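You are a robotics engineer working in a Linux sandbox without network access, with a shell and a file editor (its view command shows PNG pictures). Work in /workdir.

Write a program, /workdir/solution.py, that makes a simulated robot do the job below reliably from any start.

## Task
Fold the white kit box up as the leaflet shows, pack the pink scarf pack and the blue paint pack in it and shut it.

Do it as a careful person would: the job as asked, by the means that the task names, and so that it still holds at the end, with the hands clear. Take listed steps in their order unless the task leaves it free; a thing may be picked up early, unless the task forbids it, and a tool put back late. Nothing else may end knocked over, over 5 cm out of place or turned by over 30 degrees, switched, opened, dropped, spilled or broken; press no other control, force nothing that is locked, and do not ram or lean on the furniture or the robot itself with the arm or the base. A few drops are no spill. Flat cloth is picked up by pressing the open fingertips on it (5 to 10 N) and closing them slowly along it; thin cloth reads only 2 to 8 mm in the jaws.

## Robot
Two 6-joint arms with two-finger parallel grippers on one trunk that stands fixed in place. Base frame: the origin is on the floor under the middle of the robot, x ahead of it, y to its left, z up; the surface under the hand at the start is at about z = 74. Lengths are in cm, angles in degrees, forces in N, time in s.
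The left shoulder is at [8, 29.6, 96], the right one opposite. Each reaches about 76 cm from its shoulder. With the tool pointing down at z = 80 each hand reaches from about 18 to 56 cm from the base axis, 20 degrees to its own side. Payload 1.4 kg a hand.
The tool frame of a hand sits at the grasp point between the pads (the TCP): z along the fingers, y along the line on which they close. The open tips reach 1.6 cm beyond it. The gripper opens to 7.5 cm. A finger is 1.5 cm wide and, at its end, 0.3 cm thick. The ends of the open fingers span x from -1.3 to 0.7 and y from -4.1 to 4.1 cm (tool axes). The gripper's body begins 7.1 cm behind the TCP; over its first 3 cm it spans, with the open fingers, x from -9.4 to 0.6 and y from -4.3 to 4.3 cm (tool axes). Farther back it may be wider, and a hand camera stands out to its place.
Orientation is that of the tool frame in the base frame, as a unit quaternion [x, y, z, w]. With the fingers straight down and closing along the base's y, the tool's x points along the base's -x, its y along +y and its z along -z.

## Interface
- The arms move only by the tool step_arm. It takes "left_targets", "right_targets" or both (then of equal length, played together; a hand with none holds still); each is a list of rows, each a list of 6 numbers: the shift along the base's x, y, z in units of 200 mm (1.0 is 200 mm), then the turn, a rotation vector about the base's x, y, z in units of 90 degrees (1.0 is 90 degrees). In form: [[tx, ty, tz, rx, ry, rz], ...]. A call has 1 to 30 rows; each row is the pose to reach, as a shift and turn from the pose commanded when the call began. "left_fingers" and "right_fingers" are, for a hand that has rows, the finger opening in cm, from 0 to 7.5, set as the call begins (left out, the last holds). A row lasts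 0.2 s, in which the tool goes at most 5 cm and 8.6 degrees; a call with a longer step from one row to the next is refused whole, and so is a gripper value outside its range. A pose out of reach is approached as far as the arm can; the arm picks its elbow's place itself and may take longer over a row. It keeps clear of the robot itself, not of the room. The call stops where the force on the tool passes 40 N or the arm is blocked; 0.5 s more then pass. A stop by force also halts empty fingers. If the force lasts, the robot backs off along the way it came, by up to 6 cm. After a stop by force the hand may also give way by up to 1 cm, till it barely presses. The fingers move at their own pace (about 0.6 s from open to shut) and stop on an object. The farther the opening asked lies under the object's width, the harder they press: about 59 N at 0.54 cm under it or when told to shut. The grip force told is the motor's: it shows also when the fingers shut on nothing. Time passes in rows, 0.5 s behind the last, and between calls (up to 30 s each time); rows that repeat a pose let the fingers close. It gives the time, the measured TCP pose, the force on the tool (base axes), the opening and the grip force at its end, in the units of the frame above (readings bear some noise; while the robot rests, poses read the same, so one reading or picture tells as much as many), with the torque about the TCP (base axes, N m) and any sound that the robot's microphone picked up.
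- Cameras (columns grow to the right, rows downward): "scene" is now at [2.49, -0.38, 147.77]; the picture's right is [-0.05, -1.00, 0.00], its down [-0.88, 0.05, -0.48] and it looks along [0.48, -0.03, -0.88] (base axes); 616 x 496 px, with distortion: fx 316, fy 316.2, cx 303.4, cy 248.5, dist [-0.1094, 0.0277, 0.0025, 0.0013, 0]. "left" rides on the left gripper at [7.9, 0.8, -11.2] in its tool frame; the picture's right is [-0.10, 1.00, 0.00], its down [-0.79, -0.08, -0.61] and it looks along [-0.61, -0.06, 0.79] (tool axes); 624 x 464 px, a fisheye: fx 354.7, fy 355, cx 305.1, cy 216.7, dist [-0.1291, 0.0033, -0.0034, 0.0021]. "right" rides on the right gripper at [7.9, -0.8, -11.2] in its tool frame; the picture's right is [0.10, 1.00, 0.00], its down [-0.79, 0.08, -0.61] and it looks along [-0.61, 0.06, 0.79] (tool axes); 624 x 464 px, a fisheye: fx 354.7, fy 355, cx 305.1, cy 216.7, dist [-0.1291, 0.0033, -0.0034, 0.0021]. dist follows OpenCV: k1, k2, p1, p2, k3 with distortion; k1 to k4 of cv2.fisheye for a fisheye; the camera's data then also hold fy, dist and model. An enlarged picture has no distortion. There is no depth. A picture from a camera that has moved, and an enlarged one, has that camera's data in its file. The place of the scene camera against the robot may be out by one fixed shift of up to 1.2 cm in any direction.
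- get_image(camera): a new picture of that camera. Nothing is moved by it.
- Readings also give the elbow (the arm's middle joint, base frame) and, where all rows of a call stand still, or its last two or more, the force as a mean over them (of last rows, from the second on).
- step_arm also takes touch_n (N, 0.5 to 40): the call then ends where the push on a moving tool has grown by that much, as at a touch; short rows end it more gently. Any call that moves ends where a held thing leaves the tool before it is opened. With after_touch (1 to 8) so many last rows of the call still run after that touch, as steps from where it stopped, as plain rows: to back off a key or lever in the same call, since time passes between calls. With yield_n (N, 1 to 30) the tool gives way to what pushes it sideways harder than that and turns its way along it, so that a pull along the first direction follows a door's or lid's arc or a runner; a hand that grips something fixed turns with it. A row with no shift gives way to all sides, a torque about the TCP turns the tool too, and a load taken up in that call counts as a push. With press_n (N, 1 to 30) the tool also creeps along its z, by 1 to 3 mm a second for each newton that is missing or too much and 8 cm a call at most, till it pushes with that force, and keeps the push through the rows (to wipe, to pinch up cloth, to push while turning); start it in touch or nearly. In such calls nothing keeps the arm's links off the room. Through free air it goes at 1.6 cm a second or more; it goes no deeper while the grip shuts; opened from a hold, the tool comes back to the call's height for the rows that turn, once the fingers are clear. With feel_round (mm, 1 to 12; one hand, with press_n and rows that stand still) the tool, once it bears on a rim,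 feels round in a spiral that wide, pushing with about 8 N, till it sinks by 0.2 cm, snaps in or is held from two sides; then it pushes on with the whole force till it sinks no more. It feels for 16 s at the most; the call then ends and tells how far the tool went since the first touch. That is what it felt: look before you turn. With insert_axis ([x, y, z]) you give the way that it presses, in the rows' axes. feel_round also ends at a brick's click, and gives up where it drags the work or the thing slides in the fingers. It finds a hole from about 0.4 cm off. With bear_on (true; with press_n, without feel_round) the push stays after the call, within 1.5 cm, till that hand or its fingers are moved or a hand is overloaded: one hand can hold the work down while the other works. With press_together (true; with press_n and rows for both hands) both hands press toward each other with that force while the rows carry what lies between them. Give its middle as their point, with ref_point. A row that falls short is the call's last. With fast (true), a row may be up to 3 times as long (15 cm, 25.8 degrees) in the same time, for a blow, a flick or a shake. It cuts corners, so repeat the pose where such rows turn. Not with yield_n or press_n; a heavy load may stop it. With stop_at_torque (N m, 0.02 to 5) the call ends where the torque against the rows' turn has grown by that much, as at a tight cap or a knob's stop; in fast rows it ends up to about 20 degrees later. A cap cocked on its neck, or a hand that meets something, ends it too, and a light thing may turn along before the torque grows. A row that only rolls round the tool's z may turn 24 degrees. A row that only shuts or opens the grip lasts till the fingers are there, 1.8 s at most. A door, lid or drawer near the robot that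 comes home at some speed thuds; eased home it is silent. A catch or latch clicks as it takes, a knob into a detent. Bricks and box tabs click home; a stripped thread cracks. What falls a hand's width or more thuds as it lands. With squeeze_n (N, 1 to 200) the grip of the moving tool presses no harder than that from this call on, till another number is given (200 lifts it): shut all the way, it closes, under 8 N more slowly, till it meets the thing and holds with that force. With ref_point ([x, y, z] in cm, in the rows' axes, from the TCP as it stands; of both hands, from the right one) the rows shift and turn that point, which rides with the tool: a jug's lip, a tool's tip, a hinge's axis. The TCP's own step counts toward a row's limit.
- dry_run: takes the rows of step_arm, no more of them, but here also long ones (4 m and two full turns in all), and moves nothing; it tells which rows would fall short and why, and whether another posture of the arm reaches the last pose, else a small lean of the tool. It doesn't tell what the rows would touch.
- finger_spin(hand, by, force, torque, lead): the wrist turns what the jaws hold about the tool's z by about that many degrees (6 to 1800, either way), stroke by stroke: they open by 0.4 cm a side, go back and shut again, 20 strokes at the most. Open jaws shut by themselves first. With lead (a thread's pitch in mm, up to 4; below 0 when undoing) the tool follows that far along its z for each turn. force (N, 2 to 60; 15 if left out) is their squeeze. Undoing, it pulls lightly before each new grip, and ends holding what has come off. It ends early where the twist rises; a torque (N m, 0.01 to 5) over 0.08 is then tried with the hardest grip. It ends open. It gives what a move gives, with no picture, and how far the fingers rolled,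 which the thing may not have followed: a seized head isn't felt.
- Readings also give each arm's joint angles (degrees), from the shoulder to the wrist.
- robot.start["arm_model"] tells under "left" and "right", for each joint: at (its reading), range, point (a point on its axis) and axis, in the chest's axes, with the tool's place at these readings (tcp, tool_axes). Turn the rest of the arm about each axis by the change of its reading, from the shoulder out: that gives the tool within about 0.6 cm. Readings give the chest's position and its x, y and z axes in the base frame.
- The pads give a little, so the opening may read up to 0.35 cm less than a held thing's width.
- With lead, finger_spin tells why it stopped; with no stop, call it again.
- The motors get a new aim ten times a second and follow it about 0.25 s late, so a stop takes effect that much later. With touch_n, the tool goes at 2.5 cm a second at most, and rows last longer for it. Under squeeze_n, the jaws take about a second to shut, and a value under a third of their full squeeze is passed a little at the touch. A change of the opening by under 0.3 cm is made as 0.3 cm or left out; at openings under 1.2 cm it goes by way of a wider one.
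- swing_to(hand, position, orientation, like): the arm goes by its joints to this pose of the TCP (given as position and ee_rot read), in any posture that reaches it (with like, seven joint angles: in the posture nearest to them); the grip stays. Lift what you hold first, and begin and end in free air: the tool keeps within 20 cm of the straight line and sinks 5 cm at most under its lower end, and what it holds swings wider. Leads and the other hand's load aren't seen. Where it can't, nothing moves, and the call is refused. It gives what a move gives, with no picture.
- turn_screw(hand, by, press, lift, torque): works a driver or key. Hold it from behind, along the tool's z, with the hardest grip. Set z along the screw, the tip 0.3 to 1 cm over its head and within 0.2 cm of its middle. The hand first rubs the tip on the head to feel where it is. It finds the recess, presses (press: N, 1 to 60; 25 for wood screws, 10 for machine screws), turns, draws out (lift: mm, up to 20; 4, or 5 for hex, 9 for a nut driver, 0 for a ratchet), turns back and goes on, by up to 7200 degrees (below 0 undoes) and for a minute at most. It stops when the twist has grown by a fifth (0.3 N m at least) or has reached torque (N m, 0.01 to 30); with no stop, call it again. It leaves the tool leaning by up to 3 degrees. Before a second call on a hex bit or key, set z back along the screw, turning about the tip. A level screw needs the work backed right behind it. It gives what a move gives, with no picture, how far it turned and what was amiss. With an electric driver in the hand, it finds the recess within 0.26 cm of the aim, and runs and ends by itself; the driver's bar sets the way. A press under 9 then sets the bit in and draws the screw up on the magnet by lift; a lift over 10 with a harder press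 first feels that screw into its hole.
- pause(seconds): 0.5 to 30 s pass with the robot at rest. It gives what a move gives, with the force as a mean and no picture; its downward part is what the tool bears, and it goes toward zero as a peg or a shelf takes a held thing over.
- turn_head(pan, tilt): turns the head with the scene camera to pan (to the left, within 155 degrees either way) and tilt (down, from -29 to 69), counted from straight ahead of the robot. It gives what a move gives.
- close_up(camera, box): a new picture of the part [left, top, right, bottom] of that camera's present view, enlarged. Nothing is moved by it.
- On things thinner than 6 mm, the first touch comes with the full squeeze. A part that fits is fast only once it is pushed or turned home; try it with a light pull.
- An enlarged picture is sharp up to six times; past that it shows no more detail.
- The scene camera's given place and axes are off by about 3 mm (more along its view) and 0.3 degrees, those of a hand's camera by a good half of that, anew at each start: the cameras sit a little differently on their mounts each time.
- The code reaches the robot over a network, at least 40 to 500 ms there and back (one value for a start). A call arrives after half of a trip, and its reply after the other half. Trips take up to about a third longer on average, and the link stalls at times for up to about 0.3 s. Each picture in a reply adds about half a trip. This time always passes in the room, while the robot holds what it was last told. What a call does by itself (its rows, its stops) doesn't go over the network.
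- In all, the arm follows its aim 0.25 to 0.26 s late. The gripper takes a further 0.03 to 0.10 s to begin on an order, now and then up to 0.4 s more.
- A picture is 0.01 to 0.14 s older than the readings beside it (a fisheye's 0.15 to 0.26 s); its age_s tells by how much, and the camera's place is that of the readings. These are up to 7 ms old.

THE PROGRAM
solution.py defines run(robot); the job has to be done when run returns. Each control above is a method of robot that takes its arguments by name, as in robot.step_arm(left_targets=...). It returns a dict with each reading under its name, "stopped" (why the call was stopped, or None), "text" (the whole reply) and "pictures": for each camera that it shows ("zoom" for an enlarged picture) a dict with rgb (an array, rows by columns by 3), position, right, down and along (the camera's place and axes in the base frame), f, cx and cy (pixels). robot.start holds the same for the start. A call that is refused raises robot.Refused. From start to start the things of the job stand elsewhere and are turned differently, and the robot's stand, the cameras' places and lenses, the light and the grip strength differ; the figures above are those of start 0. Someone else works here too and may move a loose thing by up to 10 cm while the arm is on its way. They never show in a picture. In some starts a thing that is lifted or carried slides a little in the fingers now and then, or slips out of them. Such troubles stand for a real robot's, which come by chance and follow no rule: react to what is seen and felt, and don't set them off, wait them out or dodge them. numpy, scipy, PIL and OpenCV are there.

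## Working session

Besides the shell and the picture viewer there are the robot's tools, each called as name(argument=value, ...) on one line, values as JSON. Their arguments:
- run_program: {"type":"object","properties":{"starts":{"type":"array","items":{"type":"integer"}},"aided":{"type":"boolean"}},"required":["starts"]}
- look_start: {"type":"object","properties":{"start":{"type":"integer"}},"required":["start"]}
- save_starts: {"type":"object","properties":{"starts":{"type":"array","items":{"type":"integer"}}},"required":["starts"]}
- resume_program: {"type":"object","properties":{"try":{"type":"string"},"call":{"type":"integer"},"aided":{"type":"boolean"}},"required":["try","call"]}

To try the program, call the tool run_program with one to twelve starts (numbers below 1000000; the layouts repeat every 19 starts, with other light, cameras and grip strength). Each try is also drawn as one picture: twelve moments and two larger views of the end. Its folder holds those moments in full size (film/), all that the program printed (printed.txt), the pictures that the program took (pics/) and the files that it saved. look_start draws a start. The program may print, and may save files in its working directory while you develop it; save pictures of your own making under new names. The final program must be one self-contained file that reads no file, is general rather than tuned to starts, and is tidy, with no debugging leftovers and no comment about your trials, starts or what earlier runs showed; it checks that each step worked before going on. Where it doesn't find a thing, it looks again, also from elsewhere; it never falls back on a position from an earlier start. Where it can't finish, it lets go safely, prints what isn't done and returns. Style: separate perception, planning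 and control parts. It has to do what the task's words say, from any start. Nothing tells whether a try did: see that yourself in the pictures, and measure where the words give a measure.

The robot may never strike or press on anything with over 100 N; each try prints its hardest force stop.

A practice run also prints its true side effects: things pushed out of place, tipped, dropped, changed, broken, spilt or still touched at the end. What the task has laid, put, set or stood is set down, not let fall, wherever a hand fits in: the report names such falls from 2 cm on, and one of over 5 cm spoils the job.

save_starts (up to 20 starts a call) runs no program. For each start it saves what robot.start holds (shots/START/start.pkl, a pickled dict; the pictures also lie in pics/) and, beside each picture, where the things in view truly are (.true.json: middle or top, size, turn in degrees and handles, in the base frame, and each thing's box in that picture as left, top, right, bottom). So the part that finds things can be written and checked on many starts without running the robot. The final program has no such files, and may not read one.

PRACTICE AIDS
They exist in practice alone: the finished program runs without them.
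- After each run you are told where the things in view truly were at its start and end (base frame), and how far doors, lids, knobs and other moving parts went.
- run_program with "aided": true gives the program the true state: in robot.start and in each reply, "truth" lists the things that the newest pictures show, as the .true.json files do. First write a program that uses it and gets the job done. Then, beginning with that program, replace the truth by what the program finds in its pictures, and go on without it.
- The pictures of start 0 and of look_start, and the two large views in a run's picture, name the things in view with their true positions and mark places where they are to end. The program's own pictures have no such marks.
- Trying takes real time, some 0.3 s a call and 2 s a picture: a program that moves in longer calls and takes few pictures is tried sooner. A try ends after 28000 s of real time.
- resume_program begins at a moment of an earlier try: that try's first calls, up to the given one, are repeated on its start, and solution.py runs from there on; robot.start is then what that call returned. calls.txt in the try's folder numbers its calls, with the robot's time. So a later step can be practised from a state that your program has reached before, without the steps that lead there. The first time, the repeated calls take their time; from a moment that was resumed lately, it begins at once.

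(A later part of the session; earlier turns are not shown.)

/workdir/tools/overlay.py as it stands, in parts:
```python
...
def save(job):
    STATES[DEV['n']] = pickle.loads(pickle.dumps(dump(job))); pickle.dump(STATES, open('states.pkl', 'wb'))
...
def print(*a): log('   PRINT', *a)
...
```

```bash
cd /workdir; python3 tools/lg.py 091
```

```text
== 091_start0
=> @(36 -6 29)
71 lift R side R e17 c0 f1 p0 =>
83 lift R side R e17 c0 f1 p0 => RS=20
95 R side up R e23 c0 f1 p0 !STOP[103] the held thing left the tool; t !! the right fingers read 0.00 cm => @(38 -8 28) RS=15
112 lift R side R e17 c0 f1 p0 => RS=34
125 R side up R e23 c0 f1 p0 => RS=70
140 crease R side R e13 c0 f1 p0 => RS=86 RFE=-9 RBE=-9
160 slide box L e30 c0 to=(38.0 -2.0 45.7) grip=(0.0 8.8 2.9) w=3.5 => @(38 -2 44)
170 lift L side R e17 c0 f-1 p0 => LS=12
182 lift L side R e17 c0 f-1 p0 => @(37 -2 45) LS=25/28
194 L side up R e23 c0 f-1 p0 => LS=83/80
208 crease L side R e13 c0 f-1 p0 => LS=85 LFE=-6 LBE=-6
227 L back ear in R e23 c4 f-1 p0 l0 | hold (16 6) e19 c2 => LBE=62
243 crease L back ear L e29 c7 f-1 p15 l0 | hold (-21 -6) e21 c10 => LBE=89
259 lift wall top L e17 c4 f1 p5 => WT=23/15
271 R front ear in L e30 c0 f1 p0 l0 | hold (-16 -6) e22 c4 => RFE=62
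287 crease R front ear L e30 c0 f1 p0 l0 | hold (-16 -6) e22 c4 => RFE=89
303 L front ear in L e27 c22 f-1 p30 l40 | hold (-16 -6) e22 c4 => LFE=62
319 crease L front ear L e30 c7 f-1 p15 l0 | hold (-16 -6) e21 c4 => LFE=88
335 slide box L e30 c0 to=(42.0 -2.0 50.3) grip=(0.0 8.8 2.9) w=3.5 => @(42 -2 50)
345 R back ear in L e26 c12 f1 p0 l40 | hold (-26 -6) e20 c14 => RBE=61
361 crease R back ear L e26 c0 f1 p0 l0 | hold (-21 -6) e18 c4 => RBE=89
377 slide box R e23 c2 to=(32.0 -2.0 67.5) grip=(-4.0 -8.8 2.9) w=3.5 => @(32 -2 67) WT=23/15
387 raise front wall L e20 c8 f1 p10 | hold (-2 2) e17 c8 !! the left fingers read 0.00 cm => FW=10 WT=19/15
407 raise front wall L e20 c14 f1 p10 | hold (-2 2) e17 c8 !! the left fingers read 0.00 cm =>
425 raise front wall L e20 c20 f1 p25 | hold (-2 -2) e18 c5 => FW=38 WT=45/41
448 roll front wall over L e30 c0 f1 p0 | hold (-2 2) e16 c8  heard: click, click => FW=90 WT=90/81 IW=90/98 RS=89 LS=89
472 press front wall's tabs home L e20 c0 => WT=63/86 IW=62/93
487 pack pink scarf pack L e24 c-4 grasp=[180, 0, 0] => WT=63/86 IW=62/93
504 draw blue paint pack nearer L e28 c-18 => WT=63/86 IW=62/93
516 pack blue paint pack L e17 c-4 grasp=[180, 0, 0] => WT=63/86 IW=62/93
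533 lift flap R e13 c9 f-1 p-10 => WT=63/86 IW=62/93 F=23
545 flap up R e14 c9 f-1 p-15 => WT=63/86 IW=62/93 F=71
559 lift L wing R e9 c2 f-1 p0 => WT=63/86 IW=62/93
571 lift L wing R e9 c2 f-1 p0 => WT=63/86 IW=62/93 LW=8/2
583 lift L wing R e9 c2 f-1 p0 => WT=63/86 IW=62/93 LW=17/6
595 lift L wing R e9 c2 f-1 p0 => WT=63/86 IW=62/93 LW=26
607 L wing up R e8 c4 f-1 p-5 !STOP[614] the held thing left the tool; t => WT=63/86 IW=62/93 LW=71
624 slide box L e30 c0 to=(46.0 10.0 55.6) grip=(7.8 0.0 3.4) w=3.5 => @(46 10 56) WT=63/84 IW=62/95
636 lift R wing R e18 c0 f1 p0 => WT=63/84 IW=62/95
650 lift R wing R e18 c0 f1 p0 => WT=63/84 IW=62/95 RW=11/14
664 lift R wing R e18 c0 f1 p0 => WT=63/84 IW=62/95 RW=31
678 R wing up R e23 c0 f1 p0 => WT=63/84 IW=62/95 RW=69
694 crease R wing R e18 c0 f1 p0 => WT=63/85 IW=62/95 RW=90
717 crease L wing R e17 c0 f-1 p0 => WT=63/85 IW=62/95 LW=88
739 slide box L e30 c0 to=(44.0 12.0 63.7) grip=(0.0 8.7 2.9) w=3.5 => @(44 12 63) WT=63/85 IW=62/95
751 raise lid R e9 c16 f1 p30 v=-3 | {f1, p0, v0} e25 c0 => WT=63/84 IW=62/96 BW=19
769 shut lid R e30 c0 f1 p0 v=0 | {f1, p10, v2} e24 c8 !STOP[785] the held thing left the tool; t => WT=63/83 IW=62/96 BW=96/88 L=81/95 F=88/85 RBE=86/90 LBE=122/88 !! The box is folded, packed and shut.
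== 091_start1
=> @(34 -2 62)
69 lift L side R e17 c0 f-1 p0 => LS=8
81 lift L side R e17 c0 f-1 p0 => LS=28
93 L side up R e23 c0 f-1 p0 => @(33 -2 63) LS=79
107 crease L side R e13 c0 f-1 p0 => LS=86 LFE=-9 LBE=-9
126 slide box R e25 c0 to=(38.0 -6.0 38.5) grip=(0.0 -8.8 2.9) w=3.5 => @(38 -6 39)
136 lift R side R e17 c0 f1 p0 => RS=14
148 lift R side R e17 c0 f1 p0 !STOP[157] the held thing left the tool; t => @(38 -7 39) RS=32
164 R side up R e23 c0 f1 p0 => RS=70
179 crease R side R e13 c0 f1 p0 => RS=84 RFE=-6 RBE=-6
200 R back ear in R e15 c4 f-1 p0 l0 | hold (16 6) e18 c2 => RBE=61
217 crease R back ear L e24 c0 f1 p0 l0 | hold (-21 -6) e13 c13 => RBE=88
233 L back ear in R e22 c4 f-1 p0 l0 | hold (16 6) e18 c2 => LBE=61
249 crease L back ear R e22 c9 f1 p-15 l20 | hold (16 6) e18 c2 => LBE=88
266 lift wall top L e15 c9 f1 p15 => WT=22/13
278 R front ear in L e21 c0 f1 p0 l0 | hold (-16 -6) e22 c4 => RFE=61
294 crease R front ear L e20 c0 f1 p0 l0 | hold (-16 -6) e22 c4 => RFE=89
310 slide box L e30 c2 to=(30.0 -4.0 55.4) grip=(4.0 8.9 2.9) w=3.5 => @(30 -4 55) WT=21/13
320 L front ear in L e21 c4 f-1 p0 l0 | hold (-16 -6) e22 c6 => WT=21/13 LFE=61
337 crease L front ear L e21 c4 f-1 p0 l0 | hold (-16 -6) e13 c4 => WT=21/13 IW=-5/2 LFE=88
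353 raise front wall L e20 c0 f1 p0 | hold (-4 -2) e14 c19 => FW=35 WT=47/43 IW=5
377 roll front wall over L e22 c0 f1 p0 | hold (-2 -5) e10 c21  heard: click, click => FW=90 WT=90/81 IW=90/98 RS=89 LS=89
405 press front wall's tabs home L e20 c0 => WT=73/88 IW=102/92
420 draw pink scarf pack nearer L e30 c-24 => WT=73/88
432 pack pink scarf pack L e19 c-4 grasp=[180, 0, 0] => WT=73/88
450 draw blue paint pack nearer L e24 c-11 => WT=73/88
463 pack blue paint pack L e12 c-4 grasp=[180, 0, 0] => WT=73/88
479 slide box L e27 c0 to=(46.0 12.0 55.0) grip=(7.8 0.0 3.4) w=3.5 => @(46 12 55) WT=73/87 IW=102/92
489 lift flap L e16 c3 f-1 p5 => WT=73/87 IW=102/92 F=7
501 lift flap L e16 c3 f-1 p5 !STOP[509] the held thing left the tool; t => WT=73/87 IW=102/92 F=30
516 flap up L e21 c3 f-1 p5 => @(46 13 55) WT=73/87 IW=102/92 F=65
530 lift R wing R e16 c0 f1 p0 => WT=73/87 IW=102/92 RW=3/7
542 lift R wing R e16 c0 f1 p0 => WT=73/87 IW=102/92 RW=28
554 R wing up R e23 c0 f1 p0 => WT=73/87 IW=102/92 RW=71
568 crease R wing R e17 c0 f1 p0 => WT=73/87 IW=102/92 RW=88
589 lift L wing R e17 c0 f-1 p0 => WT=73/87 IW=102/92 LW=5
601 lift L wing R e17 c0 f-1 p0 => WT=73/87 IW=102/92 LW=23
613 L wing up R e16 c0 f-1 p0 => WT=73/87 IW=102/92 LW=71
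627 crease L wing R e17 c0 f-1 p0 => WT=73/87 IW=102/92 LW=89
647 slide box L e30 c0 to=(44.0 10.0 67.7) grip=(0.0 8.7 2.9) w=3.5 => @(44 10 68) WT=73/87 IW=102/92
657 raise lid R e12 c16 f1 p30 v=-3 | {f1, p0, v2} e24 c1 => WT=73/86 IW=102/93 BW=19
675 shut lid R e22 c0 f1 p0 v=0 | {f1, p10, v0} e25 c7 !STOP[691] the held thing left the tool; t => WT=73/86 IW=102/93 BW=97/88 L=80/95 F=102/85 RBE=86/90 LBE=87 !! The box is folded, packed and shut.
== 091_start2
=> @(30 -16 50)
71 lift R side R e18 c6 f1 p-5 =>
86 lift R side R e18 c6 f1 p-5 => RS=27
101 R side up R e21 c6 f1 p-5 => RS=80
116 crease R side R e14 c0 f1 p0 => RS=87 RFE=-11 RBE=-1/-11 !! no way was found to lift the left side. Not done: lift the left side,
== 091_start3
=> @(37 -15 28)
69 lift R side R e17 c3 f1 p0 => RS=6
84 lift R side R e16 c3 f1 p0 => RS=9
99 lift R side R e16 c3 f1 p0 => RS=29
113 R side up R e17 c0 f1 p0 => @(37 -16 27) RS=80
127 crease R side R e15 c0 f1 p0 => RS=87 RFE=-11 RBE=-11
146 lift L side R e11 c3 f-1 p0 => LS=16
158 lift L side R e11 c3 f-1 p0 => LS=27/34
170 L side up R e15 c3 f-1 p0 => LS=73
184 crease L side R e15 c0 f-1 p0 => LS=85 LFE=-8 LBE=-8
204 L back ear in R e28 c4 f-1 p0 l0 | hold (16 6) e17 c2 => LBE=61
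220 crease L back ear R e22 c9 f1 p-15 l20 | hold (16 6) e16 c2 => LBE=88
237 lift wall top R e10 c4 f1 p5 !STOP[244] the arm was blocked (hand on so !! stopped in row 4 (right hand): the arm was blocked (hand on something => WT=8/3
251 lift wall top R e10 c4 f-1 p5 !STOP[259] the arm was blocked (hand on so !! stopped in row 4 (right hand): the arm was blocked (hand on something => @(35 -16 28) WT=28/18
267 R front ear in L e22 c3 f1 p15 l0 | hold (-16 -6) e21 c9 => RFE=61
283 crease R front ear L e25 c3 f1 p15 l0 | hold (-16 -6) e21 c9 => RFE=89
299 slide box R e30 c0 to=(44.0 -10.0 9.9) grip=(0.0 8.7 2.9) w=3.5 => @(44 -10 10)
309 R back ear in R e30 c4 f-1 p0 l0 | hold (12 6) e15 c12 => RBE=61
325 crease R back ear L e30 c3 f1 p15 l0 | hold (-16 -6) e21 c10 => RBE=86
342 L front ear in R e9 c9 f1 p15 l20 | hold (-16 6) e19 c2 => LFE=61
358 crease L front ear R e17 c10 f-1 p0 l20 | hold (-16 6) e19 c2 => IW=-6/2 LFE=89
374 slide box R e29 c0 to=(30.0 -16.0 58.6) grip=(0.0 -8.8 2.9) w=3.5 => @(30 -16 58)
384 slide box R e30 c0 to=(32.0 -16.0 45.6) grip=(0.0 -8.8 2.9) w=3.5 => @(32 -16 46)
394 raise front wall L e16 c8 f1 p10 | hold (-2 -2) e19 c6 !! the left fingers read 0.00 cm => FW=11 WT=18 IW=5/2
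414 raise front wall L e18 c14 f1 p10 | hold (-2 -2) e18 c6 !! the left fingers read 0.00 cm => FW=48 WT=39
434 roll front wall over L e29 c12 f1 p15 | hold (-2 -2) e18 c6  heard: click, click => FW=90 WT=90/80 IW=90/99 LS=89
457 press front wall's tabs home R e20 c0 => WT=63/85 IW=62/94
470 pack pink scarf pack L e14 c-4 grasp=[0, 0, 0] !! the pink scarf pack has been moved => WT=63/85 IW=62/94
480 pack pink scarf pack L e21 c-1 grasp=[0, 15, 0] => WT=63/85 IW=62/94
497 draw blue paint pack nearer L e30 c-16 => WT=63/85 IW=62/94
509 slide box R e30 c0 to=(40.0 -4.0 64.0) grip=(0.0 8.7 2.9) w=3.5 => @(40 -4 63) WT=63/85
523 pack blue paint pack L e12 c2 grasp=[180, 25, 0] => WT=63/85
540 lift flap R e16 c3 f-1 p-5 => WT=63/85 F=10
552 lift flap R e16 c3 f-1 p-5 => WT=63/85 F=32
564 flap up R e19 c3 f-1 p-5 => WT=63/85 F=65
578 lift L wing R e13 c2 f-1 p0 => WT=63/85
590 lift L wing R e12 c2 f-1 p0 => WT=63/85
602 lift L wing R e12 c2 f-1 p0 => WT=63/85 LW=28/12
614 L wing up R e11 c2 f-1 p0 !reach[row 1: the arm can't take that pos] => @(41 -4 64) WT=63/85 LW=-7/72
629 lift L wing R e8 c8 f-1 p-10 => WT=63/85 LW=72
641 lift R wing R e8 c10 f1 p-15 => WT=63/85
653 lift R wing R e9 c16 f1 p-15 => WT=63/85
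665 crease L wing R e17 c0 f-1 p0 => WT=63/85 LW=89
685 slide box R e30 c0 to=(44.0 -2.0 63.6) grip=(0.0 8.6 2.9) w=3.5 => @(44 -2 63) WT=63/85 RS=90
695 lift R wing R e15 c0 f1 p0 => WT=63/85
707 lift R wing R e15 c0 f1 p0 => WT=63/85
719 lift R wing R e15 c0 f1 p0 => WT=63/85 RW=9
731 lift R wing R e15 c0 f1 p0 => WT=63/85 RW=26
743 R wing up R e19 c2 f1 p0 => WT=63/85 RW=71
757 crease R wing R e18 c0 f1 p0 => WT=63/85 RW=88
778 raise lid R e13 c5 f1 p10 v=0 | {f1, p0, v4} e16 c2 => WT=63/84 BW=14/18 L=5/-1
796 shut lid R e27 c0 f1 p0 v=0 | {f1, p10, v0} e25 c7 => WT=63/84 IW=62/96 BW=98/88 L=79/95 F=76/85 RBE=86/90 LBE=86/90 !! The box is folded, packed and shut.
```

```bash
cd /workdir && ls runs/091_start0/film | tr '\n' ' '; python3 - <<'EOF'
from PIL import Image
im=Image.open('/workdir/runs/091_start0/film.png');print(im.size);im.crop((0,600,1280,1000)).save('/tmp/m.png')
EOF
python3 tools/lg.py 091_start0 t 387 | sed -n 5,14p;python3 tools/lg.py 091_start0 t 425 | sed -n 5,14p; python3 tools/lg.py 091_start3 t 394 | sed -n 5,14p;  python3 tools/lg.py 091_start3 t 414 | sed -n 5,14p
```

```text
00_0s.png 01_68s.png 02_127s.png 03_247s.png 04_495s.png 05_764s.png 06_941s.png 07_1048s.png 08_1263s.png 09_1366s.png 10_1441s.png 11_1572s.png (1280, 1000)
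 [392] l (17.0 2.0 5.6)(19.7 2.0 4.2) F (0 2 1) box (0.3 -0.1 0.1) 0 
 [393] l (17.0 1.8 2.7)(19.8 1.7 1.3) F (0 3 2) box (0.3 -0.1 0.1) 0 
 [394] l (17.0 1.8 1.6)(19.7 1.8 0.3) F (0 0 1) box (0.3 -0.1 0.1) 0 
 [395] l (17.1 1.9 1.3)(19.8 1.9 -0.0) F (0 -2 3) box (0.3 -0.1 0.1) 0 
 [396] l (14.1 2.7 1.8)(16.6 2.7 0.2) F (2 0 1) box (0.3 -0.1 0.1) 0 FW=2 IW=6 WT=19
 [397] l (2.6 1.3 6.5)(5.6 1.3 6.2) F (3 6 1) box (0.3 -0.1 0.1) 0 FW=10 IW=4 WT=15
 [398] l (2.8 1.3 6.3)(5.8 1.3 6.1) F (-1 -0 1) box (0.3 -0.1 0.1) 0 
 [399] l (2.8 1.3 5.7)(5.8 1.2 5.5) F (-0 -0 1) box (0.3 -0.1 0.1) 0 
 [400] l (5.8 1.5 5.7)w0.00 F (0 -2 -1) box (0.3 -0.1 0.1) 0 
 PRINT raise the front wall: the left fingers read 0.00 cm; looking again
 [430] l (16.8 1.9 7.7)(19.5 1.9 6.3) F (2 -1 3) box (0.3 -0.1 0.1) -0 
 [431] l (16.9 1.8 4.6)(19.6 1.8 3.3) F (0 1 3) box (0.3 -0.1 0.1) -0 
 [432] l (16.9 1.8 3.6)(19.6 1.8 2.3) F (-1 -1 0) box (0.3 -0.1 0.1) -0 
 [434] l (3.6 0.7 7.2)(6.6 0.6 7.0) F (3 1 4) box (0.2 -0.2 0.1) -0 FW=90 IW=10 LFE=91 RFE=91 WT=31
 [435] l (3.8 0.2 6.7)(6.8 0.1 6.6) F (3 2 8) box (0.2 -0.2 0.1) -0 WT=34
 [436] l (3.9 -0.1 6.5)(6.9 -0.2 6.4) F (3 4 14) box (0.2 -0.2 0.1) -0 IW=5 RFE=94
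 [437] l (4.0 -0.1 6.4)(6.9 -0.2 6.3) F (4 6 17) box (0.2 -0.2 0.1) -0 
 [438] l (4.5 -0.6 5.8)(7.4 -0.6 5.8) F (3 6 17) box (0.2 -0.2 0.1) -0 IW=3 LFE=93 WT=28
 [439] l (7.4 0.2 6.2)w0.22 F (3 -3 1) box (0.1 -0.1 0.1) -0 IW=-8 LFE=91 RFE=91 WT=7
 [440] l (12.7 0.4 2.3)w0.22 F (-0 -1 5) box (0.0 -0.0 0.1) 1 FW=14 IW=16 LFE=88 RFE=89 WT=74
 [399] l (16.9 1.6 5.3)(19.6 1.6 4.0) F (3 -12 -1) box (-0.4 -0.4 0.1) -0 
 [400] l (17.0 1.6 2.6)(19.6 1.6 1.3) F (-2 9 1) box (-0.4 -0.4 0.1) -0 
 [401] l (16.9 1.8 1.7)(19.6 1.8 0.3) F (2 -4 -0) box (-0.4 -0.4 0.1) -0 
 [402] l (17.0 1.8 1.3)(19.7 1.8 -0.0) F (-0 -2 4) box (-0.4 -0.4 0.1) -0 FW=-0 WT=16
 [403] l (14.0 2.1 1.6)(16.5 2.0 0.1) F (2 1 1) box (-0.5 -0.4 0.1) -0 IW=4 WT=22
 [405] l (2.5 1.7 6.0)(5.5 1.6 5.7) F (-1 0 -0) box (-0.5 -0.4 0.1) -0 FW=11 IW=2 WT=18
 [406] l (2.5 1.7 5.8)(5.5 1.7 5.5) F (0 0 0) box (-0.5 -0.4 0.1) -0 
 [407] l (5.2 1.8 5.5)w0.00 F (-1 -3 0) box (-0.5 -0.4 0.1) -0 
 PRINT raise the front wall: the left fingers read 0.00 cm; looking again
 [408] l (5.2 1.7 5.7)w0.00 F (-0 -2 0) box (-0.5 -0.4 0.1) -0 
 [419] l (17.1 1.5 7.6)(19.7 1.5 6.3) F (3 -9 -1) box (-0.4 -0.5 0.1) -1 
 [420] l (17.0 1.5 4.9)(19.7 1.5 3.6) F (1 1 2) box (-0.4 -0.5 0.1) -1 
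 [421] l (17.0 1.7 3.7)(19.6 1.7 2.4) F (3 -9 -1) box (-0.4 -0.5 0.1) -1 
 [423] l (2.2 1.7 7.5)(5.2 1.6 7.3) F (2 5 3) box (-0.4 -0.5 0.1) -1 FW=90 IW=12 LFE=91 WT=45
 [424] l (2.5 1.6 7.5)(5.4 1.5 7.2) F (1 3 5) box (-0.4 -0.5 0.1) -1 
 [425] l (2.5 1.4 6.7)(5.4 1.4 6.5) F (-0 1 7) box (-0.4 -0.5 0.1) -1 LFE=93 RFE=91 WT=55
 [426] l (2.2 1.4 5.8)(5.2 1.3 5.5) F (0 1 5) box (-0.4 -0.5 0.1) -1 LS=88 WT=76
 [427] l (5.0 1.4 6.5)w0.00 F (-0 2 1) box (-0.4 -0.5 0.1) -1 FW=79 LFE=89 LS=86 RFE=89
 PRINT raise the front wall: the left fingers read 0.00 cm; looking again
 [428] l (5.0 1.4 6.9)w0.00 F (-0 7 1) box (-0.4 -0.5 0.1) -1 IW=10 WT=71
```

View /tmp/m.png

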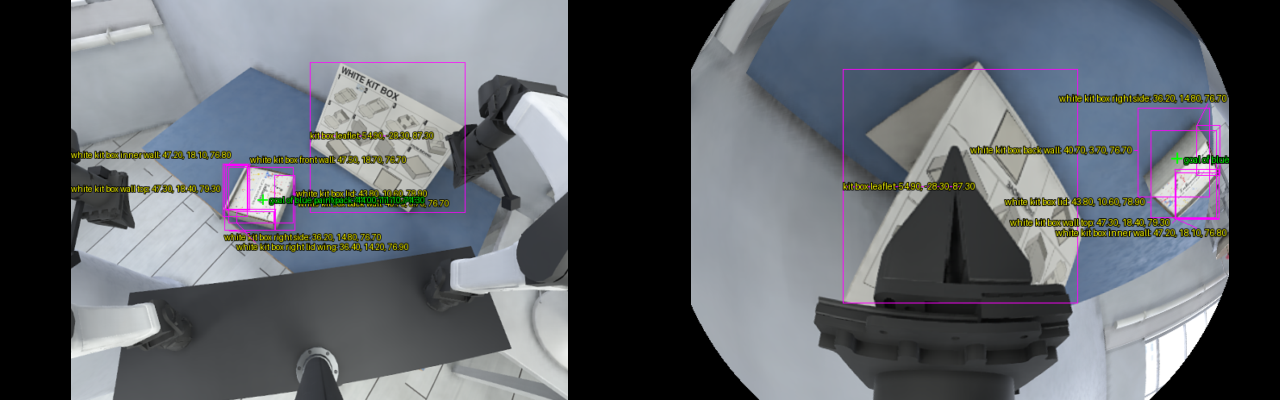

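```bash
cd /workdir; wc -l src/*; ls; ls tools; ls runs 2>/dev/null | tail -20
```

```text
   463 src/1_model.py
   440 src/2_perception.py
   264 src/3_planning.py
   371 src/4_control.py
  1037 src/5_steps.py
  2575 total
__pycache__
lib0.py
lib1.py
lib2.py
ops1.py
ops2.py
pics
runs
shots
solution.py
src
start0
tools
arms1.py
arms2.py
body0.py
body1.py
build.py
cal0.py
cal1.py
col0.py
dev.py
ed.py
evl.py
fit0.py
geo.py
kin.py
lg.py
map0.py
mk.sh
mont.py
overlay.py
packs0.py
parked.py
top.py
tr.sh
078_start16
079_start16
080_start16
081_start16
082_start16
083_start0
083_start1
083_start2
083_start3
084_start1
085_start1
086_start1
087_start1
088_start1
089_start1
090_start1
091_start0
091_start1
091_start2
091_start3
```

```bash
cd /workdir; sed -n 1,480p src/5_steps.py
```

```text
# ============================================================================= steps of the job

Progress = namedtuple('Progress', 'box locked packed tries')


def leaning(lean, flip, pitch):
    """Tool axes that close along u, with the fingers tipped toward u by lean."""
    return rot(-Y, lean) @ down(-90 * flip, pitch)


def spring_back(angle):
    """Where a crease comes to rest after it has been bent this far."""
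    return .67 * angle - 11


def spare_box(ways, box, without=()):
    """Makes those ways dearer in which the hand would brush raised parts of the box."""
    points = box.local(box.rim(1.2, without))
    for way in ways:
        tcp, axes = stacked(way.poses)
        way.cost += 12 * max(0, .5 - hand_gap(tcp + axes @ TIP, axes, way.opening, points).min())
    return ways


class Step:
    """A piece of the job: its ways, its motions, what should come of it and what has to be measured after it."""
    pack = None

    def roles(self, scene, box, hand):
        """For each part that the other hand plays: its ways, and the key poses of the step that go with it."""
        return []

    def outcome(self, progress):
        return progress._replace(box=progress.box.folded(self.folds(progress.box)))

    def folds(self, box):
        return {}

    def doubts(self, box):
        return []


class HeldStep(Step):
    """A step during which the other hand holds the blank down with its shut fingertips."""

    def roles(self, scene, box, hand):
        ways, points = [], np.r_[box.rim(1.2), scene.loose_points()]
        angles = np.array(list(itertools.product((-15, 0, 15, 30, 42), range(-45, 46, 15), range(-105, 106, 30))))
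        costs = .3 * (abs(angles[:, 0] - 10) + abs(angles[:, 1])) + .04 * abs(angles[:, 2])
        for spot in self.spots(box):
            point = np.r_[spot, CARD]
            tip = box.world(point)
            axes = down(atan(*(tip - shoulder(hand))[1::-1]), angles[:, 0], angles[:, 1]) @ rot(Z, angles[:, 2])
            tips, near = np.tile(tip, (len(axes), 1)), points[norm(points - tip) < 18]
            gap = np.minimum(hand_gap(tips, axes, 0, near), hand_gap(tips + 3 * Z, axes, 0, near))
            usable = (gap > .5) & (scene.ease(hand, tips + 8 * Z - axes @ TIP, axes) > FAIR)
            ways += [Way(hand, [Pose(point, box.axes.T @ axes[k], -13 * Z)], costs[k] + 8 * max(0, 1.5 - gap[k]), point)
                     for k in np.flatnonzero(usable)]
        return [(ways, slice(None))]

    def perform(self, eyes, way):
        box, press = eyes.scene.box, way.helpers[0].poses[0]
        holder, hand, spot = Hand(eyes, OTHER[way.hand], box), Hand(eyes, way.hand, box), pushing(press, NO_FORCE)
        holder.approach(raised(spot, 8), 0)
        holder.go([raised(spot, .8), raised(spot, -.25)], step=2)
        holder.go(press._replace(point=holder.tip()), step=1)
        self.work(hand, way, box)
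        hand.park()
        holder.go([spot, raised(spot, 8)], step=2)


# -------------------------------------------------------------------- panels that lie on the table

class Straddle:
    """Poses of a hand whose fingers stand on both sides of a crease and close across it."""

    def __init__(self, hinge, away, length, flip, pitch, shift):
        self.length, self.flip, self.pitch, self.out, self.along = length, flip, pitch, heading(away), heading(away - 90)
        self.origin, self.upright = np.r_[hinge, 0] - shift * flip * self.along, down(away - 90 * flip, pitch)
        self.corner = max(.7 * sin(pitch), -1.3 * sin(pitch))        # how far a tipped finger's corner hangs down

    def pose(self, out, up, roll=0., push=0., opening=0.):
        """The inner fingertip so far out from the crease and so high, the hand rolled inward and pushing down."""
        return Pose(self.origin + out * self.out + (up + self.corner) * Z, rot(self.along, roll) @ self.upright,
                    -push * Z, TIP - self.flip * opening / 2 * Y)

    def feet(self):
        return [self.origin - 2 * self.out, self.origin + (self.length + 1.5) * self.out]

    def seat(self, hand, angle, inset, squeeze, push, least):
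        """Sets one fingertip inside the crease and draws the other along the table against the panel's edge."""
        span = self.length * cos(angle) + inset
        opening = min(7.4, span + 1)
        hand.approach(self.pose(-inset - .2, 7, opening=opening), opening)
        hand.go(self.pose(-inset - .2, 1.2, opening=opening), step=2.5)
        hand.go(self.pose(-inset - .2, 0, opening=opening), step=.5, wait=1)
        hand.go(centred(self.pose(-inset - .2, .2, -1, push, opening)), step=1.2)
        hand.go(centred(self.pose(-inset, .2, -1, push, span + .1)), least, squeeze_n=squeeze, wait=7)

    def pinch(self, hand, angle, inset):
        """Takes a raised panel upright between the fingers; gives the fingertips' distance from the crease."""
        radius = max(self.length * (1 - sin(angle)), self.length / 2)
        if angle > 45:
            astride = self.pose(radius * cos(angle), radius * sin(angle))
            hand.approach(raised(astride, 5), 4.5)
            hand.go(astride, step=2)
            hand.go(self.pose(0, .2 + radius, 0, 2), 0, squeeze_n=50, wait=5)
        else:
            self.seat(hand, angle, inset, 10, 8, 0)
            rise = radius / (1 - sin(angle))
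            hand.go([self.pose(self.length / 2 * cos(a), .2 + rise * (sin(a) - sin(angle)), 0, 2)
                     for a in np.linspace(angle, 90, 4)[1:]], 0, squeeze_n=50, wait=3)
        hand.expect_grip(.1, .8)
        return radius


class CreaseStep(Step):
    """A step on the crease of a side, the wall top, the flap or a wing."""
    LENGTHS = {'side': 4.98, 'top': 5.5, 'flap': 4.17, 'wing': 4.17}
    SHIFTS = {'side': (0, -3, 3), 'top': (0, -1.5, 1.5), 'flap': (0, -3, 3), 'wing': (0, -1.5, 1.5)}

    def __init__(self, name):
        self.name, self.kind = name, name.split()[-1]

    def ways(self, scene, box):
        ways, panel = [], PANELS[self.name]
        for flip, pitch, shift in itertools.product((1, -1), range(-15, 31, 5), self.SHIFTS[self.kind]):
            straddle = Straddle(panel.hinge, panel.away, self.LENGTHS[self.kind], flip, pitch, shift)
            ways += [Way(hand, self.key_poses(straddle), .6 * abs(pitch) + abs(shift), straddle.feet(), straddle=straddle)
                     for hand in SIGN]
        return spare_box(ways, box, carried_by(self.name))

    def doubts(self, box):
        return [angles_of(self.name)]


class Lift(CreaseStep):
    """Prises a panel off the table: holds it by its edge and rolls over the inner fingertip."""
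    ROLL, PUSH = 48, 18

    def __init__(self, name):
        super().__init__(name)
        self.inset = min(1.4, 6.45 - self.LENGTHS[self.kind])

    def __str__(self):
        return f'lift the {self.name}'

    def key_poses(self, straddle):
        places = (-self.inset, .2), (-self.inset, 7), (-self.inset, .2, self.ROLL, 15)
        return [straddle.pose(*place, opening=7.4) for place in places]

    def folds(self, box):
        return {self.name: 15 if self.kind == 'top' else 30}

    def perform(self, eyes, way):
        hand, straddle = Hand(eyes, way.hand, eyes.scene.box), way.straddle
        straddle.seat(hand, hand.frame[self.name], self.inset, 14, self.PUSH, straddle.length - .7)
        opening = hand.opening()
        out = (hand.tip() - straddle.origin) @ straddle.out - opening / 2
        top = 0 if opening < self.inset + straddle.length * cos(self.ROLL) else self.ROLL        # the squeeze alone may lift it
        hand.go([straddle.pose(out, .2, roll, self.PUSH, opening - roll / 80) for roll in np.linspace(0, top, 5)[1:]],
                step=10, swing=25, fast=True)
        hand.go(straddle.pose(out, .3, top, 4, hand.opening()))
        hand.go(straddle.pose(out, .5, top, 0, 7.4), 7.4, wait=1)
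        hand.go([straddle.pose(out - .5, 3, .8 * top, 0, 7.4), straddle.pose(out - 1, 7, 0, 0, 7.4)])


class Overfold(CreaseStep):
    """Pinches a lifted panel and bends it past upright, so that it springs back less."""

    def __init__(self, name, beyond):
        super().__init__(name)
        self.beyond = beyond

    def __str__(self):
        return f'fold the {self.name} up'

    def key_poses(self, straddle):
        return [straddle.pose(-.6, .2, opening=6), straddle.pose(-.6, 7, opening=6), self.arc(straddle, 2.5, self.beyond)]

    def arc(self, straddle, radius, roll):
        return straddle.pose(-radius * sin(roll), CARD / 2 + radius * cos(roll), roll, 2)

    def folds(self, box):
        return {self.name: spring_back(90 + self.beyond)}

    def perform(self, eyes, way):
        hand, straddle = Hand(eyes, way.hand, eyes.scene.box), way.straddle
        radius = straddle.pinch(hand, hand.frame[self.name], .4)
        arc = [self.arc(straddle, radius, roll) for roll in np.linspace(0, self.beyond, 8)]
        hand.go(arc)
        hand.dwell()
        hand.go(arc[::-1])
        hand.grip(2.5)
        hand.go(straddle.pose(.2, 8))


class FoldAstride(CreaseStep):
    """Bends a standing panel far over onto its neighbour, which one fingertip holds down."""
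    INSET, PUSH = 4.6, 18

    def __init__(self, name):
        super().__init__(name)
        # A side's ears meet the front and back walls on the way, so it takes more force and goes less far.
        self.top, self.radius, self.firm = (149, 3.3, 1) if self.kind == 'side' else (156, 2.9, 0)

    def __str__(self):
        return f'crease the {self.name}'

    def stance(self, straddle, angle):
        """Roll and opening with which the outer finger bears on the panel at this angle."""
        def across(radius, angle):
            return radius * heading(angle) + CARD / 2 * heading(angle - 90) + [self.INSET, -CARD / 2, 0]

        tip = across(self.radius, max(angle, 122))
        roll = atan(tip[1], tip[0])
        if angle >= 122:
            return roll, norm(tip)
        roll = np.interp(angle, (68, 122), (4, roll))
        return roll, across(straddle.length, angle) @ heading(roll)

    def key_poses(self, straddle):
        return [straddle.pose(-self.INSET, .25, 8, 0, 7), straddle.pose(-self.INSET, 7, 4, 0, 7),
                self.bearing(straddle, 135, self.firm)]

    def bearing(self, straddle, angle, firm):
        roll, opening = self.stance(straddle, angle)
        return pushing(straddle.pose(-self.INSET, .25, roll, 0, opening), -(self.PUSH + 4 * firm) * Z - 6 * firm * straddle.out)

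    def folds(self, box):
        return {self.name: 87}

    def perform(self, eyes, way):
        hand, straddle, start = Hand(eyes, way.hand, eyes.scene.box), way.straddle, eyes.scene.box[self.name]
        roll, opening = self.stance(straddle, start)
        opening = min(7.4, opening + .8)
        hand.approach(straddle.pose(-self.INSET, 7, roll / 2, 0, opening), opening)
        hand.go(straddle.pose(-self.INSET, 1.2, roll, 0, opening), step=2)
        hand.go(straddle.pose(-self.INSET, .1, roll, 0, opening), step=.5, wait=1)
        hand.go(straddle.pose(-self.INSET, .25, roll, self.PUSH, opening), step=1.2)
        for angle in np.linspace(start, self.top, int((self.top - start) / 12) + 2)[1:]:
            firm = self.firm * np.interp(angle, (130, self.top), (0, 1))
            hand.go(self.bearing(straddle, angle, firm), self.stance(straddle, angle)[1] - .1, step=1.5, squeeze_n=25 + 15 * firm)
        hand.dwell()
        for angle in np.linspace(self.top, 88, 4)[1:]:
            roll, opening = self.stance(straddle, angle)
            hand.go(straddle.pose(-self.INSET, .25, roll, self.PUSH / 2, opening), opening + .3)
        hand.go(straddle.pose(-self.INSET, .5, roll, 0, opening + 1), opening + 1)
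        hand.go(straddle.pose(-self.INSET, 7, roll / 2, 0, opening + 1))


# ----------------------------------------------------------------------------------------- ears

class FoldEar(HeldStep):
    """Pinches an ear of a raised side from above and swings it inward."""

    def __init__(self, name, top):
        self.name, self.top, self.side = name, top, PANELS[name].parent
        self.corner = np.array([PANELS[name].hinge[0], PANELS[self.side].hinge[1], CARD / 2])

    def __str__(self):
        return f'fold the {self.name} in' if self.top < 130 else f'crease the {self.name}'

    def pose(self, flip, pitch, angle, wall):
        (front, side, _), (radius, height) = np.sign(self.corner), (3.4, 2.4) if flip > 0 else (4.4, 2.8)
        lean, bearing = rot(X, side * (wall - 90)), 90 - 90 * front - front * side * angle
        return Pose(self.corner + lean @ (radius * heading(bearing) + height * Z), lean @ down(bearing + 90 - 90 * flip, pitch))

    def swing(self, flip, pitch, start, wall, count):
        """Poses that take the ear in and, with it, the side upright."""
        return [self.pose(flip, pitch, angle, np.interp(angle, (0, 90), (wall, 90)))
                for angle in np.linspace(start, self.top, count)]

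    def ways(self, scene, box):
        ways, wall = [], min(box[self.side] + 4, 90)
        for flip, pitch, lead in itertools.product((1, -1), (-15, 0, 15, 30), (0, 20, 40)):
            start = box[self.name] + lead
            if (flip > 0 or pitch >= 0) and start < self.top - 20:
                rest = max(spring_back(self.top) + 3, start)
                astride = self.pose(flip, pitch, start, wall)._replace(point=self.pose(flip, pitch, start - lead / 2, wall).point)
                poses = [astride, raised(astride, 4.5), *self.swing(flip, pitch, start, wall, 4),
                         raised(self.pose(flip, pitch, rest, wall), 4.5)]
                ways += [Way(hand, poses, .2 * abs(pitch) + .3 * lead + 4 * (flip < 0), opening=4,
                             flip=flip, pitch=pitch, lead=lead, rest=rest, wall=wall) for hand in SIGN]
        return ways

    def spots(self, box):
        spots = list(itertools.product((-1, 2), (-2, 2))) + list(itertools.product((-26, -21, -16), (-6, 0, 6)))
        if self.corner[0] < 0 and box['front wall'] < 5:
            spots += list(itertools.product((11.5, 16) if curl(box) < 5 else (11.5,), (-6, 0, 6)))
        return [spot for spot in spots if norm(self.corner[:2] - spot) > 12]

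    def folds(self, box):
        return {self.name: spring_back(self.top)}

    def doubts(self, box):
        return [angles_of(self.name)]

    def work(self, hand, way, box):
        start, wall, stance = box[self.name] + way.lead, way.wall, (way.flip, way.pitch)
        hand.approach(way.poses[1], 4 + way.lead / 13)
        hand.go(way.poses[0], step=2)
        hand.go(self.pose(*stance, start, wall), 0, squeeze_n=40, wait=6)
        hand.expect_grip(.1, .8)
        hand.go(self.swing(*stance, start, wall, 10))
        hand.dwell(8 if self.top > 130 else 1)
        hand.go([self.pose(*stance, angle, wall) for angle in np.linspace(self.top, way.rest, 5)])
        hand.grip(3)
        hand.go(way.poses[-1])


# ----------------------------------------------------------------------------------- front wall

def ridge(wall):
    """The middle of the front wall's upper crease."""
    return np.array([HALF_DEPTH, 0, CARD / 2]) + WALL * rising(wall)


def front_edge(box):
    """The middle of the inner wall's free edge."""
    return ridge(box['front wall']) + 5.5 * rising(box['front wall'] + curl(box))


class FrontStep(HeldStep):
    """A step on the front wall, with the base held down."""

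    def spots(self, box):
        return list(itertools.product((0, -2, -4), (-5, -2, 2, 5)))

    def ways(self, scene, box):
        ways = []
        for flip, pitch, shift in itertools.product((1, -1), range(-10, 26, 5), self.SHIFTS):
            straddle = Straddle(ridge(0)[:2], 0, 5.5, flip, pitch, shift)
            ways += [Way(hand, self.key_poses(straddle, box), .8 * abs(pitch) + abs(shift - 1.8), self.feet(straddle),
                         straddle=straddle) for hand in SIGN]
        return ways

    def pose(self, straddle, point, roll, force=NO_FORCE, opening=0.):
        return pushing(straddle.pose(point[0] - straddle.origin[0], point[2], roll, 0, opening), force)

    def doubts(self, box):
        return [front_states()]


class RaiseFront(FrontStep):
    """Sweeps the front wall up by its far edge, takes it by the strip that will be its top and bends it there."""
    SHIFTS = (1.8,)
    OPENING = 3.

    def __str__(self):
        return 'raise the front wall'

    def feet(self, straddle):
        return straddle.feet()

    def sweep(self, straddle, wall, depth, effort=0., gap=0.):
        """The outer finger behind the wall, reaching so deep past its far edge."""
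        lean, radius = np.interp(wall, (68, 90), (-27, 0)), WALL + straddle.length - depth
        point = ridge(0) - WALL * X + radius * rising(wall) + CARD / 2 * rising(wall - 90) + gap * X
        force = (np.interp(wall, (0, 15), (0, CREASE)) / radius * rising(wall + 90)
                 - np.interp(wall, (12, 38, 60), (7, 5, 0)) * rising(wall))
        return self.pose(straddle, point, lean, effort * force, -self.OPENING)

    def pinched(self, straddle, wall, roll, effort=0.):
        return self.pose(straddle, ridge(wall) + .25 * rising(90 + roll), roll, effort * CREASE / WALL * rising(wall + 90))

    def key_poses(self, straddle, box):
        return [self.sweep(straddle, 0, 0, 1), raised(self.sweep(straddle, 0, 0, gap=.9), 5), self.sweep(straddle, 60, 0),
                self.pinched(straddle, 90, 0, 1), self.pinched(straddle, 8, 15, -1), drawn_back(self.pinched(straddle, 45, 15), 6)]

    def folds(self, box):
        return front_angles([38], [50])[0]

    def scoop(self, hand, straddle, box):
        """Gets the outer finger under the far edge and sweeps the wall upright with it."""
        edge = front_edge(box) - HALF_DEPTH * X
        start, depth = np.clip(atan(edge[2] - 2.2, edge[0]), 0, 32), max(WALL + straddle.length - norm(edge) - .4, 0)
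        beside = self.sweep(straddle, start, 0, 0, .9)
        hand.approach(raised(beside, 4), self.OPENING)
        hand.go(raised(beside, 1), step=2.5)
        hand.go(beside, step=.5, wait=1)
        if start < 2:
            hand.go(pushing(beside, -4 * Z), step=1)
            hand.go(pushing(self.sweep(straddle, 0, 0), -7 * X - 3 * Z), step=.7, wait=1)
        hand.go([self.sweep(straddle, wall, np.interp(wall, (55, 90), (depth, 5)), 1)
                 for wall in np.linspace(start, 90, 13)[1:]], step=1.3)

    def work(self, hand, way, box):
        straddle = way.straddle
        self.scoop(hand, straddle, box)
        hand.sink_to(self.sweep(straddle, 90, 5.25, .8))
        hand.go(self.pinched(straddle, 90, 0, .8), 0, squeeze_n=40, wait=6)
        hand.expect_grip(.1, .6)
        hand.go([self.pinched(straddle, *stage) for stage in ((70, 5, .3), (50, 10, -.3), (30, 15, -.6), (10, 15, -.7))], step=1.2)
        hand.dwell(4)
        hand.go([self.pinched(straddle, wall, 15) for wall in (25, 45)], step=1.5)
        hand.grip(4.5)
        hand.go(drawn_back(self.pinched(straddle, 45, 15), 6))


class RollFront(FrontStep):
    """Rolls the inner wall over the ears, clamps it there and draws it down till its tabs click into the base."""
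    SHIFTS = (1.8,)
    RADIUS, PUSH = 4.2, 9
    CURLED, ROLLED = 75, 140

    def __str__(self):
        return 'roll the front wall over'

    def feet(self, straddle):
        return [np.zeros(3), HALF_DEPTH * X]

    def touch(self, straddle, wall, slope, effort=0., gap=0., opening=6.):
        """The inner fingertip on the inner wall, which points this far round from u."""
        normal = rising(slope - 90)
        point = (ridge(wall) + WALL_TOP * rising(min(slope, wall + 90)) + (self.RADIUS - WALL_TOP) * rising(slope)
                 + (CARD / 2 + gap) * normal)
        force = np.interp(slope, (160, 200), (0, 3)) * rising(slope) - np.interp(slope, (110, 160, 195), (2.5, 5, self.PUSH)) * normal
        return self.pose(straddle, point, np.interp(slope, (100, 170), (-18, 0)), effort * force, opening + .3)

    def behind(self, straddle, wall, opening, gap=0., force=NO_FORCE):
        """The outer fingertip on the front wall's outer face, the inner one higher."""
        return self.pose(straddle, ridge(wall) + [CARD / 2 + gap, 0, -1.1], -20, force, -opening)

    def clamp(self, straddle, height, lean=0.):
        return self.pose(straddle, np.array([7.8, 0, height]), lean)

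    def standing(self, box):
        return curl(box) < self.CURLED or box['front wall'] + curl(box) < 115

    def above(self, straddle, box):
        """The pose from which the hand comes down, outside an inner wall that overhangs."""
        start = self.start(straddle, box)
        return start._replace(point=start.point + 4 * rising(min(box['front wall'] + curl(box) - 10, 90)))

    def start(self, straddle, box):
        wall = box['front wall']
        if self.standing(box):
            return self.touch(straddle, wall, wall + curl(box), gap=1.2)
        return self.behind(straddle, wall, 7.4, .6) if curl(box) < self.ROLLED else self.clamp(straddle, 4)

    def key_poses(self, straddle, box):
        return [self.start(straddle, box), self.above(straddle, box), self.touch(straddle, 90, 180),
                self.clamp(straddle, 9), self.clamp(straddle, 2.2)]

    def folds(self, box):
        return LOCKED

    def roll(self, hand, straddle, box):
        """Brings the front wall upright, by the inner wall while that stands up, and the inner wall down."""
        wall, slope, standing = box['front wall'], box['front wall'] + curl(box), self.standing(box)
        hand.approach(self.above(straddle, box), 6 if standing else 7.4)
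        hand.go(self.start(straddle, box), step=2)
        if standing:
            upright = slope + 92 - wall
            hand.go([self.touch(straddle, wall + (90 - wall) * k, slope + (upright - slope) * k, k) for k in (0, .3, .6, 1)]
                    + [self.touch(straddle, 90, angle, 1) for angle in np.linspace(upright, 195, 5)[1:]], step=1.5)
        elif curl(box) < self.ROLLED:
            hand.go([self.behind(straddle, angle, 7.4, 0, -2 * X) for angle in np.linspace(wall, 90, 4)[1:]], step=1.5)
            hand.go(self.behind(straddle, 90, 4.4, 0, -2 * X), 4.4, wait=2)
        else:
            return
        for slope, spare in ((205, .8), (218, .6), (230, .3), (242, 0)):
            opening = 8.6 + (spare if standing else -.5) - self.touch(straddle, 90, slope).point[0]
            pose = self.touch(straddle, 90, slope, 1, opening=opening)
            hand.go(pose if standing else pushing(pose, pose.force * Z - X), opening, step=1, squeeze_n=12)

    def work(self, hand, way, box):
        straddle = way.straddle
        self.roll(hand, straddle, box)
        height = hand.tip()[2] - straddle.corner
        for squeeze, rise, lean, wait in ((12, 0, 0, 4), (30, 0, 0, 3), (200, .2, -3, 3)) + ((200, .5, -9, 4), (200, .2, 0, 4)) * 3:
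            hand.go(self.clamp(straddle, height + rise, lean), 0, squeeze_n=squeeze, wait=wait)
            if hand.opening() < 1.1 and squeeze > 30:
                break
        hand.expect_grip(.5, 1.2)
        hand.go(self.clamp(straddle, height), 0)
        for push in (10, 16, 21, 26, 30):
```

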